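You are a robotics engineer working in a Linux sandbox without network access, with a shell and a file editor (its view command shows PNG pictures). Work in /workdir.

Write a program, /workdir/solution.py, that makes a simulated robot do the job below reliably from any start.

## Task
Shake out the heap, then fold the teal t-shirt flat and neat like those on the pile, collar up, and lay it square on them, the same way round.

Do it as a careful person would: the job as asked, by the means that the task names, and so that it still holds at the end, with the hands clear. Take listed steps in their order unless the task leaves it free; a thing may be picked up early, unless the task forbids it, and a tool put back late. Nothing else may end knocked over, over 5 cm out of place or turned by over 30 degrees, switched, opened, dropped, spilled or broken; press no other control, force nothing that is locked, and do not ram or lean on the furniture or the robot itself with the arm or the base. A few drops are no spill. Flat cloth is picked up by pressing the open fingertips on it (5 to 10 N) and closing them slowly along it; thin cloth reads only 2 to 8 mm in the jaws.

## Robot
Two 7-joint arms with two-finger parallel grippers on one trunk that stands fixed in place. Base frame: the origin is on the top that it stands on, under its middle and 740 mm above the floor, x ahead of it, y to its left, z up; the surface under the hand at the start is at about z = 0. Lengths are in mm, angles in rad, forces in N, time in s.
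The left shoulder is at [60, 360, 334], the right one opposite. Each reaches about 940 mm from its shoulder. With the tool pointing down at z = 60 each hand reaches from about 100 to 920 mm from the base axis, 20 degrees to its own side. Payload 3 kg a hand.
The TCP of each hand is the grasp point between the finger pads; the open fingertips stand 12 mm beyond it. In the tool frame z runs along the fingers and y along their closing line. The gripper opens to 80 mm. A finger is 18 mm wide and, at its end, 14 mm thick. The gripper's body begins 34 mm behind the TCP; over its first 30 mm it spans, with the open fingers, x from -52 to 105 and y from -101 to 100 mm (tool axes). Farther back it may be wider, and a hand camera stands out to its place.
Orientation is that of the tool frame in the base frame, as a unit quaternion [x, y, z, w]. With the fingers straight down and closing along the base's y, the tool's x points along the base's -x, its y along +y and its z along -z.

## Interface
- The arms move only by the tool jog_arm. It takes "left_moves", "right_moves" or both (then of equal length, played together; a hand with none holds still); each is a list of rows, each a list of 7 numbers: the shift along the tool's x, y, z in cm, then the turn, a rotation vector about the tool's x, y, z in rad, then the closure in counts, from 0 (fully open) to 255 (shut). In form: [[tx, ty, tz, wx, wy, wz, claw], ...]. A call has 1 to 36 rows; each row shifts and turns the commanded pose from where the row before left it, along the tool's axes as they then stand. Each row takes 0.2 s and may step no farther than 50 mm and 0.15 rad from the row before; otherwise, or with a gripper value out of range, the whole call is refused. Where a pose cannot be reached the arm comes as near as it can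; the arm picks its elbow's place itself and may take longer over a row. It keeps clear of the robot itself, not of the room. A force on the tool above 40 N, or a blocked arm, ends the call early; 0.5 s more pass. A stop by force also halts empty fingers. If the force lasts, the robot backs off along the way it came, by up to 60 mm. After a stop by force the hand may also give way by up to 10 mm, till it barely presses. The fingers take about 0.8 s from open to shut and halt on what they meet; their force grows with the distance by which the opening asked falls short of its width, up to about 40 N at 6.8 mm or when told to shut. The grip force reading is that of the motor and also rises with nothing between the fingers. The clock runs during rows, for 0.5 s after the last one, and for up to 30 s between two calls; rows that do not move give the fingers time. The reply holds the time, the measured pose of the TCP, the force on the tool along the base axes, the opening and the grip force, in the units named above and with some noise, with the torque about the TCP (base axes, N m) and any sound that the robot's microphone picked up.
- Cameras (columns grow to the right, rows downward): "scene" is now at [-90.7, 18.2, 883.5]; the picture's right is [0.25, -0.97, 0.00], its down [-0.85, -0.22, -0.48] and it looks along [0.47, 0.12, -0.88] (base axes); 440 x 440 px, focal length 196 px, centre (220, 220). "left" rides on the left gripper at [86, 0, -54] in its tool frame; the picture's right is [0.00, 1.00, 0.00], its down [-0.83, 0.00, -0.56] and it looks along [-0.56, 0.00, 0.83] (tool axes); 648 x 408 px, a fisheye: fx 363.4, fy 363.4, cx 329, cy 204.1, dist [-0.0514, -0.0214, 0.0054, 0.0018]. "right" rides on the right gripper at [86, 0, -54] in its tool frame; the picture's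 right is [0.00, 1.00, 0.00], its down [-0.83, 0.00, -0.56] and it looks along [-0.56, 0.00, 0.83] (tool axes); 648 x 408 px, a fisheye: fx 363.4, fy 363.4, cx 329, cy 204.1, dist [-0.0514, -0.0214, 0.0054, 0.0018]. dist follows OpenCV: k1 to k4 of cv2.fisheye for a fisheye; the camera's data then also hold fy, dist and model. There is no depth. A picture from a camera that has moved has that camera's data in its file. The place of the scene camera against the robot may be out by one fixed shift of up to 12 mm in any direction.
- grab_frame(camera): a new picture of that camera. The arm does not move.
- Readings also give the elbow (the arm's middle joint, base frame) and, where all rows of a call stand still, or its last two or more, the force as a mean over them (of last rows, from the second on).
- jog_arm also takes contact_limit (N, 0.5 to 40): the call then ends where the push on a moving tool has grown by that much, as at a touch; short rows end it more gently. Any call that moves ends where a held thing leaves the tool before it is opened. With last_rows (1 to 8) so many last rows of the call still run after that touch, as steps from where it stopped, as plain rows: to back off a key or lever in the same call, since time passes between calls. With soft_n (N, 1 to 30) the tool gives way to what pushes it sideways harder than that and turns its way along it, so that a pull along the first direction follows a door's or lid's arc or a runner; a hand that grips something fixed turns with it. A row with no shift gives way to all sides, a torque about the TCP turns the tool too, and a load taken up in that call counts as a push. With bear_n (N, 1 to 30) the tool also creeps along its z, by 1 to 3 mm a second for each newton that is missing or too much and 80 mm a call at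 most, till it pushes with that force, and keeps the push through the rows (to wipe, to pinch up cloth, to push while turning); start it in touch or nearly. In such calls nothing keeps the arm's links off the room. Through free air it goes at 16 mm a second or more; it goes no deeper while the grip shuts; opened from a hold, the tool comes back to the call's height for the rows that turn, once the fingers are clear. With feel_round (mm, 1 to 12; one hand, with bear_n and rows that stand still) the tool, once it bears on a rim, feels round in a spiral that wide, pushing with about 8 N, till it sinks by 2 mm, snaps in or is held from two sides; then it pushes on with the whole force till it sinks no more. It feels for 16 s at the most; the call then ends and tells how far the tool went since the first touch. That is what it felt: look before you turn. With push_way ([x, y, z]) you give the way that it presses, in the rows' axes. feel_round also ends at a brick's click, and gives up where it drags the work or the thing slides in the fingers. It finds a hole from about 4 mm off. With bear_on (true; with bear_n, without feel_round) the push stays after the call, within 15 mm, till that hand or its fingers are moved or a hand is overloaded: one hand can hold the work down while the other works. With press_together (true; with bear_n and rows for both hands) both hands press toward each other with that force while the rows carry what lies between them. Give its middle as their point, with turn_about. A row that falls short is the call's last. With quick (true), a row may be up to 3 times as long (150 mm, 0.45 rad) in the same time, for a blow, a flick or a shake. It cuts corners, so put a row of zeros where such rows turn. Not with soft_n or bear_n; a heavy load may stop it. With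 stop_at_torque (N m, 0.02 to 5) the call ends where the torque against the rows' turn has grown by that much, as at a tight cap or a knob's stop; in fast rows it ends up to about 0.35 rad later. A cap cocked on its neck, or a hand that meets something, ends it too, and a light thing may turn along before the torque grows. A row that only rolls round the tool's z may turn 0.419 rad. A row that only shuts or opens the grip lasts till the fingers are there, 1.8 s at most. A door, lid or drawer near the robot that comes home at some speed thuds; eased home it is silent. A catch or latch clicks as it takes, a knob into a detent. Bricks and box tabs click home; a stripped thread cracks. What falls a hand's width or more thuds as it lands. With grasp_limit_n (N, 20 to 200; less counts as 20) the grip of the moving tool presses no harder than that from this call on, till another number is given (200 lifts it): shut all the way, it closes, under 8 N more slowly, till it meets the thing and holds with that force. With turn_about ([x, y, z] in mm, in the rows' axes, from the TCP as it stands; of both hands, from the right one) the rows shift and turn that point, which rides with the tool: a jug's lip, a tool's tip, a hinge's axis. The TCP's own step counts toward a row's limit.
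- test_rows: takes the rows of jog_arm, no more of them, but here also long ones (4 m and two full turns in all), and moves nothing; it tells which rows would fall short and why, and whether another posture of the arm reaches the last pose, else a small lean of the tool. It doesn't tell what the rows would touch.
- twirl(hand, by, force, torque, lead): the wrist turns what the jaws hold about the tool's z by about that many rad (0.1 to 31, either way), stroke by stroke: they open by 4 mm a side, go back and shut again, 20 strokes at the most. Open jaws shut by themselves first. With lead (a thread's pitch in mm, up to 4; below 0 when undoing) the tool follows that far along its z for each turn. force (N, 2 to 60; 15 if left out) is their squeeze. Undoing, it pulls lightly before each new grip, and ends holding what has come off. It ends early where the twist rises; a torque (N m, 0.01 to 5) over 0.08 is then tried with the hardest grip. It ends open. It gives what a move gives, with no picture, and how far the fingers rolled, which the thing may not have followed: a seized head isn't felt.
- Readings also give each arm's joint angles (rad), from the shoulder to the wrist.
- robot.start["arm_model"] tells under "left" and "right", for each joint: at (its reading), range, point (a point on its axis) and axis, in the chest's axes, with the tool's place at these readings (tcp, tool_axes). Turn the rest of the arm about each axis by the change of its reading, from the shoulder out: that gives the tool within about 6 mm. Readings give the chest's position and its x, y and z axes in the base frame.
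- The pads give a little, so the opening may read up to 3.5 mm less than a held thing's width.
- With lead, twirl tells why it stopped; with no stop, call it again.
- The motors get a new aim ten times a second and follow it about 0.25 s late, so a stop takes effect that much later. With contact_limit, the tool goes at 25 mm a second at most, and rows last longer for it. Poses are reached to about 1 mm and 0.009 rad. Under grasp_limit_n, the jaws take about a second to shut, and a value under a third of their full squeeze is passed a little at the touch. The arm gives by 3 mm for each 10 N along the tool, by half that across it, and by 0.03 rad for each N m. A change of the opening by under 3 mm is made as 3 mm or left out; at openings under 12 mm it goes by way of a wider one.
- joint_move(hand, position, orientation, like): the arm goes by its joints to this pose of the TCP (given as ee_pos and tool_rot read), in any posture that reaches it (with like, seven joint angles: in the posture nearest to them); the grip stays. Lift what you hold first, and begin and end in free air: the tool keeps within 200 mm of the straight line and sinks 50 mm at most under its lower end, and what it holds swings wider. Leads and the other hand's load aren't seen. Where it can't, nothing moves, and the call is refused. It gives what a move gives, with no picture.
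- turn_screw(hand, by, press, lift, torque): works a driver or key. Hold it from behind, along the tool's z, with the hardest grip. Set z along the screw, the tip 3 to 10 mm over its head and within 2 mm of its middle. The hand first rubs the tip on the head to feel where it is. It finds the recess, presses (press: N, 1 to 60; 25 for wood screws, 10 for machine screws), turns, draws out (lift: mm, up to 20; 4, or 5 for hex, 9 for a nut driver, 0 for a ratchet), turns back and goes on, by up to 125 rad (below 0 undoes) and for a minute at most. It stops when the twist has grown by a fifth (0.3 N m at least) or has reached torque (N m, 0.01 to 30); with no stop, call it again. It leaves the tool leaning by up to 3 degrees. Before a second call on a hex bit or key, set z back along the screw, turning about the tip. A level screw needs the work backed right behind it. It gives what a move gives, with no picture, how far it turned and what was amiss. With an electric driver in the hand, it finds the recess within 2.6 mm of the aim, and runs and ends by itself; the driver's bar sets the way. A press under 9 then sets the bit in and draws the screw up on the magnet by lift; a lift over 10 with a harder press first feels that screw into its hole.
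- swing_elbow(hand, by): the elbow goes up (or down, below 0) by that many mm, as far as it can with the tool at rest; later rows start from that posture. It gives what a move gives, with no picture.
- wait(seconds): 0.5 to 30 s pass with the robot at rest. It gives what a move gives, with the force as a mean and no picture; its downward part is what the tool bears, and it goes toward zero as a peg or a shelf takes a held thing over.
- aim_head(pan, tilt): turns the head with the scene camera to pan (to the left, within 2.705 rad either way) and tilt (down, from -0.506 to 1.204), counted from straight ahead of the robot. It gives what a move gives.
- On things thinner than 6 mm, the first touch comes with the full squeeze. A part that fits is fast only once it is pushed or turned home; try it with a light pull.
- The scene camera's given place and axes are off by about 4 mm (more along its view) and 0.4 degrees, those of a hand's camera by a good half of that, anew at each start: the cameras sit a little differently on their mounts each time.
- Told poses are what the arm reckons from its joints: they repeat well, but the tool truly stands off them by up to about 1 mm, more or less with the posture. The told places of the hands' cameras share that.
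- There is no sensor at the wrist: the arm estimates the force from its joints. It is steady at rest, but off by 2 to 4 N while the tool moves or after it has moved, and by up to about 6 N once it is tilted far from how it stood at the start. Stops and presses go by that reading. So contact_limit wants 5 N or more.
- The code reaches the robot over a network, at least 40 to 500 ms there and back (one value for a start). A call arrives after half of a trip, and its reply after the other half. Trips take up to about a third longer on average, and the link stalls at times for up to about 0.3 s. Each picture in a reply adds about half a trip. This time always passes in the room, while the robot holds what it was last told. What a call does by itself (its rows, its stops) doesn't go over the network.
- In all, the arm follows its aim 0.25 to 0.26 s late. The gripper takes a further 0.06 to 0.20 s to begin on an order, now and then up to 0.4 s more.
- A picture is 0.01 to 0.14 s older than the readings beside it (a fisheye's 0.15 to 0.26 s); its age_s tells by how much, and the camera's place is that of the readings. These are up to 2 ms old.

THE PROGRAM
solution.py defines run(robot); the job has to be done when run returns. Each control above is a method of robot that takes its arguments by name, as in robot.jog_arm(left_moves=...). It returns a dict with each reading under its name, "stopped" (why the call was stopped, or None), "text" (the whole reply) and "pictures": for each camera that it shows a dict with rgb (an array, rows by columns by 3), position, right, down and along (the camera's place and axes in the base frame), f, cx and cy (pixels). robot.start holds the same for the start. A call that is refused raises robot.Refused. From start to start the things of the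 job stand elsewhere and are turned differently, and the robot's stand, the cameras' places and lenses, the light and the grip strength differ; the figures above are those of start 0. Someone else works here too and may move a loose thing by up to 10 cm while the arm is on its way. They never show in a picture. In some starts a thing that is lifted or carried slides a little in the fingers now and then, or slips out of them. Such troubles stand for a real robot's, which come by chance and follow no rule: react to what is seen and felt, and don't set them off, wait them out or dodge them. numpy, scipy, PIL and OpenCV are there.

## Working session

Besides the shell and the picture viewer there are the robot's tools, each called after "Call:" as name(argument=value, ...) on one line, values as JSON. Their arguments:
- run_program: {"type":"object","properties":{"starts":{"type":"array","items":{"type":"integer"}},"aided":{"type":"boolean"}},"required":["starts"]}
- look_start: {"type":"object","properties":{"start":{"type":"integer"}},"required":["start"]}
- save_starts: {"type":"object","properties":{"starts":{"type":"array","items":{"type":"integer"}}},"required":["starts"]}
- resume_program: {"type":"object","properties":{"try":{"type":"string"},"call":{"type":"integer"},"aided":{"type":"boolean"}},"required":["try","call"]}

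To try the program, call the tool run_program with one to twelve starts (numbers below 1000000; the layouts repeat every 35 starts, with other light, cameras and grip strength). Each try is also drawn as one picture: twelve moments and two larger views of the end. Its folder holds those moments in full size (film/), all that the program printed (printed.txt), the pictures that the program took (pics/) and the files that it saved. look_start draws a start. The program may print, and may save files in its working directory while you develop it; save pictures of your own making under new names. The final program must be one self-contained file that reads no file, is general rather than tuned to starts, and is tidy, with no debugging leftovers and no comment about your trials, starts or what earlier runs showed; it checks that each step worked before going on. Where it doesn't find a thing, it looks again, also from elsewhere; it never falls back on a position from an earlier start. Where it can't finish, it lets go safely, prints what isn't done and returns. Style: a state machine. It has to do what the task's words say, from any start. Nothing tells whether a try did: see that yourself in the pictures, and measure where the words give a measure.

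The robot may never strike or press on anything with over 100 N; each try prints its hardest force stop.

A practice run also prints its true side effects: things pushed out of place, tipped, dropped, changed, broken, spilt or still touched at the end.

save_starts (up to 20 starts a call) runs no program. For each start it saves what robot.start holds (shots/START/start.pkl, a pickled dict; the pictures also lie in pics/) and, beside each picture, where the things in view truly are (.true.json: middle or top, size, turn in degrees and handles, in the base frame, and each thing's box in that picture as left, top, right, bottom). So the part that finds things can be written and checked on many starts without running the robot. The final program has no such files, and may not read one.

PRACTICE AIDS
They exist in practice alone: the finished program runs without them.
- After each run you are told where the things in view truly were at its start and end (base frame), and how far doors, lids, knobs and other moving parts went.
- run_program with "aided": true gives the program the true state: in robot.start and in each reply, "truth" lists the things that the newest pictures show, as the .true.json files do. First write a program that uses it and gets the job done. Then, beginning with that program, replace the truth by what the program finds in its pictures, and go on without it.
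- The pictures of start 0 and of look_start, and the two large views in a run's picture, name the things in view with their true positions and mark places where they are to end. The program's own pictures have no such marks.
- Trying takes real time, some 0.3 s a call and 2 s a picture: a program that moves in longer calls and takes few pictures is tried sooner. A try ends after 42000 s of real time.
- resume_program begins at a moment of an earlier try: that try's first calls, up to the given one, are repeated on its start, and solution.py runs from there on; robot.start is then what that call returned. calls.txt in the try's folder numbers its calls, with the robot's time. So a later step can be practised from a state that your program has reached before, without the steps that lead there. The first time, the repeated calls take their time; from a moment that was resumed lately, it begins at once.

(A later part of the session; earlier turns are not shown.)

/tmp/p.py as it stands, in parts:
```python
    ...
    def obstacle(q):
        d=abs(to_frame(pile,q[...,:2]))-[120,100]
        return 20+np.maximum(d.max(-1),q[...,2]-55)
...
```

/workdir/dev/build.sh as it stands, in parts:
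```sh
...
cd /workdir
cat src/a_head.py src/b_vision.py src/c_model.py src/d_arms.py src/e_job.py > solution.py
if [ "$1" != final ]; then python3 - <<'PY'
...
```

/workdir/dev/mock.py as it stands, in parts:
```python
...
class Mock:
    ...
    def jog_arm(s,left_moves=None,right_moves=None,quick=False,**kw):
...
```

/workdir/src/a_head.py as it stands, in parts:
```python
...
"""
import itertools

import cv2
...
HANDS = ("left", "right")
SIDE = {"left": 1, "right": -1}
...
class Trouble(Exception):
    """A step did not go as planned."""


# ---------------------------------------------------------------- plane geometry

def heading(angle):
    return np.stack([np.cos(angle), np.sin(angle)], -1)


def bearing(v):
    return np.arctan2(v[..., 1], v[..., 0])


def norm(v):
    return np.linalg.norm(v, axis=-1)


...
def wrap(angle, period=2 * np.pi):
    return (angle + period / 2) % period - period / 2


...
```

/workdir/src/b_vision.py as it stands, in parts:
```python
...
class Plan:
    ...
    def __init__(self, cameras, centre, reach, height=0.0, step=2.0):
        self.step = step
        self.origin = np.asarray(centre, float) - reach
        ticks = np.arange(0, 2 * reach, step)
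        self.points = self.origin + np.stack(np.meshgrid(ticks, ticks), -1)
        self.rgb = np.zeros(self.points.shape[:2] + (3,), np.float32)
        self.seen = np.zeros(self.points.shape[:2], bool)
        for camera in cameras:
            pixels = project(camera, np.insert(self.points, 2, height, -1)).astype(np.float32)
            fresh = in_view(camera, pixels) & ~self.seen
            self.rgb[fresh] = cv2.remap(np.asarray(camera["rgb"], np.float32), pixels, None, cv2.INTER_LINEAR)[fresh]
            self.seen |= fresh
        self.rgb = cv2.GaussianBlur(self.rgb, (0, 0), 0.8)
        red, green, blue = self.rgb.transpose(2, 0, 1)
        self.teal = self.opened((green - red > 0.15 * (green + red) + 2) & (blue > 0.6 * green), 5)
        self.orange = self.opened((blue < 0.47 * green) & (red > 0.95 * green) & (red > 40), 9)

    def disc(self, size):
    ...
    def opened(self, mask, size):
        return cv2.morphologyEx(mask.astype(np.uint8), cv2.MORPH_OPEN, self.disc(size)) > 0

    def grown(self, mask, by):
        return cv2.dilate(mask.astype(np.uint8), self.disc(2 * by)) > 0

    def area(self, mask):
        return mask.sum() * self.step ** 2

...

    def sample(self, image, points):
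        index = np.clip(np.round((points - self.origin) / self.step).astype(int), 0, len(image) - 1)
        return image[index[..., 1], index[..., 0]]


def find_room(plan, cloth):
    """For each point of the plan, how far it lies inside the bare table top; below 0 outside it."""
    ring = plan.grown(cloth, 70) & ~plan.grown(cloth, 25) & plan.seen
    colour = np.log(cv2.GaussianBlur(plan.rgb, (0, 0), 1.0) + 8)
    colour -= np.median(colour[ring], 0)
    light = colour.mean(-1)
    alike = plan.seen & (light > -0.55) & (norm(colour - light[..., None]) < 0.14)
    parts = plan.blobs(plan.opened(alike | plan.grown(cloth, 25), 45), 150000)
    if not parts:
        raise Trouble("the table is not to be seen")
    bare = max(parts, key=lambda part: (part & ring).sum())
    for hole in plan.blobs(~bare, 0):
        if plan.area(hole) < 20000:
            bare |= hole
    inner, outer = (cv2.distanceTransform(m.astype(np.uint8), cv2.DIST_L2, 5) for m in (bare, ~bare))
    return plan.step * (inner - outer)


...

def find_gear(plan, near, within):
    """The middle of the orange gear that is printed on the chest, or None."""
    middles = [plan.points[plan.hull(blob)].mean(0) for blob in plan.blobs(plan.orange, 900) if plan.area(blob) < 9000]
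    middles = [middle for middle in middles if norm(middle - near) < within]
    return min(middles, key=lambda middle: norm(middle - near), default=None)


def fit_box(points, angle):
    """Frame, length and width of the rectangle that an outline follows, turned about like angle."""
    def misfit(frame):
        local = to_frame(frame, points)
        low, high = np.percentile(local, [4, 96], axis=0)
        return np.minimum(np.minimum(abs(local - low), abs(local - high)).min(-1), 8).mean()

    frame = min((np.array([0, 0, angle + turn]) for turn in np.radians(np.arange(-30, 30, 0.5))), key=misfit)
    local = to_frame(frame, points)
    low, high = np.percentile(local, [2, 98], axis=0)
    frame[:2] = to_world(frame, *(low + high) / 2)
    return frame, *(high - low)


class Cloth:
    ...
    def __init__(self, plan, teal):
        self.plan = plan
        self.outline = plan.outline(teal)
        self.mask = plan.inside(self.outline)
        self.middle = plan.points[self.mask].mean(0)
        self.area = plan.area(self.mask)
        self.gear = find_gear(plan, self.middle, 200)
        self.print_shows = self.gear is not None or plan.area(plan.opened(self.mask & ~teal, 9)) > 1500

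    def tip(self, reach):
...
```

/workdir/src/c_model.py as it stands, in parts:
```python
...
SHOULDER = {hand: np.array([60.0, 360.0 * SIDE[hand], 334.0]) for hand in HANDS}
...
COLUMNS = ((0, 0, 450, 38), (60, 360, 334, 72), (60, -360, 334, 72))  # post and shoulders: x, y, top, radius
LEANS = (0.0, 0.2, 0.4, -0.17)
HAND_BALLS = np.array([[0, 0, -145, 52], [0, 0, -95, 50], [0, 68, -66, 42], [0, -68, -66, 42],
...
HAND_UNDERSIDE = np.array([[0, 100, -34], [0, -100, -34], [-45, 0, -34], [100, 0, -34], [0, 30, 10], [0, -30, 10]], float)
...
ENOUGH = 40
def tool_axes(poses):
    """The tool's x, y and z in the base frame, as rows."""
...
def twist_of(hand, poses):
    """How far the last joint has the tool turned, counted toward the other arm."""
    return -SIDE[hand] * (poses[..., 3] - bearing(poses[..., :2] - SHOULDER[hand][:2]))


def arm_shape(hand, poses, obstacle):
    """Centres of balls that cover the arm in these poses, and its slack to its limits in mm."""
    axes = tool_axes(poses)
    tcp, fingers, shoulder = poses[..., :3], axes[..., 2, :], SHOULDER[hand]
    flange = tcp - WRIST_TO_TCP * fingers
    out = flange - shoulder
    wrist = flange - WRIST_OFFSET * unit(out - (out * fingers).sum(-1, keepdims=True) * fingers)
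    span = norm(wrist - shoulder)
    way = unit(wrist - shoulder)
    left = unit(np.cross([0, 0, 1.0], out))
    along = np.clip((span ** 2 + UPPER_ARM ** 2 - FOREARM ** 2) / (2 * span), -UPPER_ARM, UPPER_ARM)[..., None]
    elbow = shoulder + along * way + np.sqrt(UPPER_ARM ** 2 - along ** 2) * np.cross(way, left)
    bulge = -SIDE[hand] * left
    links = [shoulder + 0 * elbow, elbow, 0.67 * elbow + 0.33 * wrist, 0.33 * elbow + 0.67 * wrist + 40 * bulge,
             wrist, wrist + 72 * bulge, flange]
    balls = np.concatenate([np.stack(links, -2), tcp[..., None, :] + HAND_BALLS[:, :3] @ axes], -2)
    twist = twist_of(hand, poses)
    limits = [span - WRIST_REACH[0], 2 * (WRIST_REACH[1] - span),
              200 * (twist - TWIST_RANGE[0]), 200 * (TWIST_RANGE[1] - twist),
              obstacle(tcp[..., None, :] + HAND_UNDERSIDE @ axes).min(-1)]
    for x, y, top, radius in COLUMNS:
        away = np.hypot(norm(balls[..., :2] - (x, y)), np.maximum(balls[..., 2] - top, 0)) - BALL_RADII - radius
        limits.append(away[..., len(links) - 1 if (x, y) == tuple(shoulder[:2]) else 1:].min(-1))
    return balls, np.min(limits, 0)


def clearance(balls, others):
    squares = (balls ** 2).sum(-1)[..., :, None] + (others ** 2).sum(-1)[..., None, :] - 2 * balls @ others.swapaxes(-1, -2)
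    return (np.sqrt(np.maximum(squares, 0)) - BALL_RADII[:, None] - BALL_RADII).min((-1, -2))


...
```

```bash
cd /workdir; python3 - <<'E'
import re
def sub(path, old, new):
    s=open(path).read(); assert s.count(old)==1,(path,old,s.count(old)); open(path,'w').write(s.replace(old,new))
B='src/b_vision.py'
sub(B,'''        self.orange = self.opened((blue < 0.47 * green) & (red > 0.95 * green) & (red > 40), 9)
''','')
sub(B,'''    def sample(self, image, points):''','''    def print_on(self, mask):
        """The gears that are printed on the chest: whatever is not teal well inside a piece of cloth."""
        return self.opened(mask & ~self.teal & ~self.grown(~mask, 8), 9)

    def sample(self, image, points):''')
sub(B,'''def find_room(plan, cloth):
    """For each point of the plan, how far it lies inside the bare table top; below 0 outside it."""''','''def find_room(plan, cloth, board):
    """For each point of the plan, how far it lies inside the free table top; below 0 outside it."""''')
sub(B,"ring = plan.grown(cloth, 70) & ~plan.grown(cloth, 25) & plan.seen","ring = plan.grown(cloth, 70) & ~plan.grown(cloth, 25) & ~board & plan.seen")
sub(B,"alike | plan.grown(cloth, 25), 45)","alike | plan.grown(cloth, 25) | board, 45)")
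s=open(B).read(); a=s.index('def find_gear'); b=s.index('def fit_box'); open(B,'w').write(s[:a]+s[b:])
sub(B,'''        self.gear = find_gear(plan, self.middle, 200)
        self.print_shows = self.gear is not None or plan.area(plan.opened(self.mask & ~teal, 9)) > 1500
''','''        self.print = plan.print_on(self.mask)
        self.print_shows = plan.area(self.print) > 1500
''')
C='src/c_model.py'
sub(C,"LEANS = (0.0, 0.2, 0.4, -0.17)","LEANS = (0.0, 0.2, 0.4, -0.17, -0.35)")
sub(C,"obstacle(tcp[..., None, :] + HAND_UNDERSIDE @ axes).min(-1)]","obstacle(tcp[..., None, :] + HAND_UNDERSIDE @ axes).min(-1)]")
E
cat > src/d_arms.py <<'E'


# ---------------------------------------------------------------- moving the arms

PARKED = {hand: np.array([340, 540 * SIDE[hand], 380, 0.3 * SIDE[hand], 0, 0]) for hand in HANDS}
SHUT = 255


def claw_for(opening):
    return round(SHUT * (1 - opening / 80))


def route(hand, start, goal, bulge):
    """Poses from start to goal in a sweep round the shoulder, bulging (outward, upward) half way."""
    ends = np.array([start, goal], float)
    offsets = ends[:, :2] - SHOULDER[hand][:2]
    ends[:, :2] = np.c_[norm(offsets), bearing(offsets)]
    share = np.linspace(0, 1, 13)[:, None]
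    poses = ends[0] + share * (ends[1] - ends[0]) + 4 * share * (1 - share) * [bulge[0], 0, bulge[1], 0, 0, 0]
    poses[:, :2] = SHOULDER[hand][:2] + poses[:, :1] * heading(poses[:, 1])
    return poses


def padded(poses, before, after):
    return np.pad(poses, ((before, after), (0, 0)), "edge")


def raised(pose, by):
    return pose + np.multiply.outer(by, (0, 0, 1, 0, 0, 0))


def part(stops, start, end=None):
    return {hand: way[start:end] for hand, way in stops.items()}


class Arms:
    def __init__(self, robot, obstacle):
        self.robot, self.obstacle = robot, obstacle
        self.reading = robot.start
        self.pose = {hand: self.measured(hand) for hand in HANDS}
        self.claw = {hand: 0 for hand in HANDS}

    def measured(self, hand):
        place = np.array(self.reading[hand + "_ee_pos"], float)
        x, y, _ = Rotation.from_quat(self.reading[hand + "_tool_rot"]).as_matrix().T
        about = bearing(place - SHOULDER[hand]) + SIDE[hand] * self.reading[hand + "_joint angles"][6]
        lean = np.arcsin(x[2])
        return np.r_[place, about + wrap(bearing(-x) - about), lean, np.arcsin(np.clip(-y[2] / np.cos(lean), -1, 1))]

    def holds(self, hand):
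        return self.claw[hand] == SHUT and self.reading[hand + "_width"] > 0.7

    def check_hold(self, hands):
        for hand in hands:
            if not self.holds(hand):
                raise Trouble(f"the {hand} hand has no cloth")

    def play(self, paths, claws=None, **options):
        """Go through these poses, one a row, and check that the last is reached."""
        count = len(next(iter(paths.values())))
        moves = {}
        for hand, path in paths.items():
            poses = np.vstack([self.pose[hand], path])
            axes = tool_axes(poses)
            shifts = np.einsum("nij,nj->ni", axes[:-1], np.diff(poses[:, :3], axis=0)) / 10
            turns = Rotation.from_matrix(axes[:-1] @ axes[1:].swapaxes(1, 2)).as_rotvec()
            closures = np.broadcast_to(self.claw[hand] if claws is None else claws, count)
            moves[hand] = [[*map(float, row), int(closure)] for row, closure in zip(np.c_[shifts, turns], closures)]
        for first in range(0, count, 36):
            last = min(first + 36, count) - 1
            self.reading = self.robot.jog_arm(**{hand + "_moves": moves[hand][first:last + 1] for hand in paths}, **options)
            astray = False
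            for hand, path in paths.items():
                now = self.measured(hand)
                self.claw[hand] = moves[hand][last][6]
                self.pose[hand] = np.r_[now[:3], path[last][3:]]
                astray |= "bear_n" not in options and norm(now[:3] - path[last][:3]) > 15
                astray |= norm(wrap(now[3:] - path[last][3:])) > 0.07
            if self.reading["stopped"] or astray:
                self.pose.update({hand: self.measured(hand) for hand in paths})
                raise Trouble(self.reading["stopped"]) if self.reading["stopped"] else FellShort("a hand fell short of its way")

    def move(self, stops, claw=None, step=46.0, rest=0):
        """Go through way points at a steady pace, both hands in time with each other."""
        ways = np.array([np.vstack([self.pose[hand], way]) for hand, way in stops.items()])
        legs = np.diff(ways, axis=1)
        rows = np.maximum(norm(legs[..., :3]) / step, abs(legs[..., 3:]).sum(-1) / 0.14).max(0)
        clock = np.r_[0, np.cumsum(rows + 1e-6)]
        ticks = np.linspace(0, clock[-1], int(np.ceil(clock[-1])) + 1)[1:]
        self.play({hand: padded(np.stack([np.interp(ticks, clock, column) for column in way.T], -1), 0, rest)
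                   for hand, way in zip(stops, ways)}, claw)

    def travel(self, goals, claw=None):
        """Bring empty hands to these poses by a way that keeps the arms clear of each other."""
        routes = {}
        for hand in HANDS:
            start = self.pose[hand]
            if hand not in goals:
                routes[hand] = [start[None]]
                continue
            routes[hand] = [route(hand, start, goals[hand], bulge) for bulge in ((0, 0), (0, 70), (70, 40), (0, 220))]
            routes[hand].append(np.r_[route(hand, start, PARKED[hand], (0, 70)), route(hand, PARKED[hand], goals[hand], (0, 70))])
        best, best_score = None, -np.inf
        for left, right in itertools.product(routes["left"], routes["right"]):
            for waits in ((0, 0), (len(right), 0), (0, len(left))):
                total = max(len(left) + waits[0], len(right) + waits[1])
                ways = {hand: padded(way, wait, total - wait - len(way)) for hand, way, wait in zip(HANDS, (left, right), waits)}
                (left_balls, left_slack), (right_balls, right_slack) = (arm_shape(h, ways[h], self.obstacle) for h in HANDS)
                slack = np.minimum(np.minimum(left_slack, right_slack), clearance(left_balls, right_balls))
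                slack -= np.minimum(np.linspace(slack[0], slack[-1], total), ENOUGH) - ENOUGH
                length = np.max([norm(np.diff(way[:, :3], axis=0)) for way in ways.values()], 0).sum()
                score = min(slack.min(), ENOUGH - 1) - length / 60
                if score > best_score:
                    best, best_score = ways, score
        self.move({hand: best[hand] for hand in goals}, claw)

    def go_upright(self, hand, pose):
        """Go to a pose by the joints, ending with the elbow above the line from shoulder to wrist."""
        inward = -SIDE[hand] * bearing(pose[:2] - SHOULDER[hand][:2])
        like = [inward, 0.0, 0.0, 2.0, 0.0, 1.5, -twist_of(hand, pose)]
        try:
            self.reading = self.robot.joint_move(hand=hand, position=pose[:3].tolist(), like=[float(q) for q in like],
                                                 orientation=Rotation.from_matrix(tool_axes(pose).T).as_quat().tolist())
        except self.robot.Refused:
            return
        self.pose[hand] = self.measured(hand)

    def straighten(self, hands):
        """The elbows wander sideways from move to move; set them upright again."""
        for hand in hands:
            if abs(self.reading[hand + "_joint angles"][2]) > 0.6:
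                self.go_upright(hand, self.pose[hand])

    def pinch(self, stops, opening):
        """Come down on the cloth from the first way point toward the second, press and close along it."""
        claw = claw_for(opening)
        self.travel({hand: stops[hand][0] if hand in stops else PARKED[hand] for hand in HANDS if not self.holds(hand)})
        near = {hand: way[1] - np.r_[12 * tool_axes(way[1])[2], 0, 0, 0] for hand, way in stops.items()}
        self.move({hand: pose[None] for hand, pose in near.items()}, claw, step=30.0)
        claws = [claw, claw, *np.linspace(claw, SHUT, 4)[1:], SHUT]
        self.play({hand: np.tile(self.pose[hand], (len(claws), 1)) for hand in stops}, claws, bear_n=7)
        self.check_hold(stops)

    def let_go(self, stops, opening=28):
        """Open the fingers a little and leave by these way points, as far as the arms can."""
        self.play({hand: self.pose[hand][None] for hand in stops}, claw_for(opening))
        with contextlib.suppress(FellShort):
            self.move(stops, step=35.0)
E
python3 - <<'E'
s=open('/workdir/src/a_head.py').read()
s=s.replace("import itertools\n","import contextlib\nimport itertools\n").replace('''    """A step did not go as planned."""
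''','''    """A step did not go as planned."""


class FellShort(Trouble):
    """An arm could not follow its way."""
''')
open('/workdir/src/a_head.py','w').write(s)
E
grep -A8 "STATE carry" runs/009_start5/log.txt | grep jog | cut -c1-120;  grep -A22 "STATE spread" runs/009_start12/log.txt | grep -E "jog|search" | cut -c1-160 | head -9
```

```text
   100 jog 15 real 3 t 304.2  ('l', [418, 10, 110], 80.0, [2, -1, 0]) ('r', [340, -540, 380], 79.8, [-1, 1, 0]) 
   101 jog 3 real 5 t 305.7  ('l', [418, 9, 25], 56.0, [0, -1, 1]) 
   102 jog 6 real 136 t 317.6  ('l', [419, 10, 17], 2.7, [2, 0, 7]) 
   104 jog 26 real 54 t 324.4  ('l', [302, 349, 317], 2.6, [0, 0, 0]) 
   106 jog 13 real 46 t 328.9  ('l', [532, 403, 77], 2.5, [-2, -1, -2]) 
   17 jog 13 real 53 t 48.8  ('l', [479, 40, 344], 79.9, [-2, 2, 1]) 
   19 jog 24 real 116 t 54.3  ('l', [337, 79, 110], 79.9, [1, -1, 2]) 
   20 jog 4 real 30 t 55.7  ('l', [337, 78, 18], 40.0, [1, 1, 8]) 
   21 jog 6 real 153 t 63.4  ('l', [337, 78, 18], 4.3, [-1, 0, 7]) 
   search [547.81  39.61   3.65] 33.0 cpu 1.1
   23 jog 15 real 77 t 68.2  ('l', [465, 245, 378], 4.3, [2, -5, 0]) ('r', [678, -136, 380], 2.9, [-2, 6, -2]) 
   25 jog 11 real 51 t 71.7  ('l', [176, 74, 35], 4.0, [3, -3, 1]) ('r', [379, -297, 35], 2.9, [-1, 0, -1]) 
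   26 jog 1 real 24 t 73.7  ('l', [174, 74, 35], 28.1, [2, 2, 1]) ('r', [380, -298, 35], 27.7, [0, -1, -1]) 
   27 jog 3 real 18 t 75.5  ('l', [157, 64, 109], 28.1, [0, 0, -2]) ('r', [360, -304, 110], 27.7, [-1, -1, -1]) 
```

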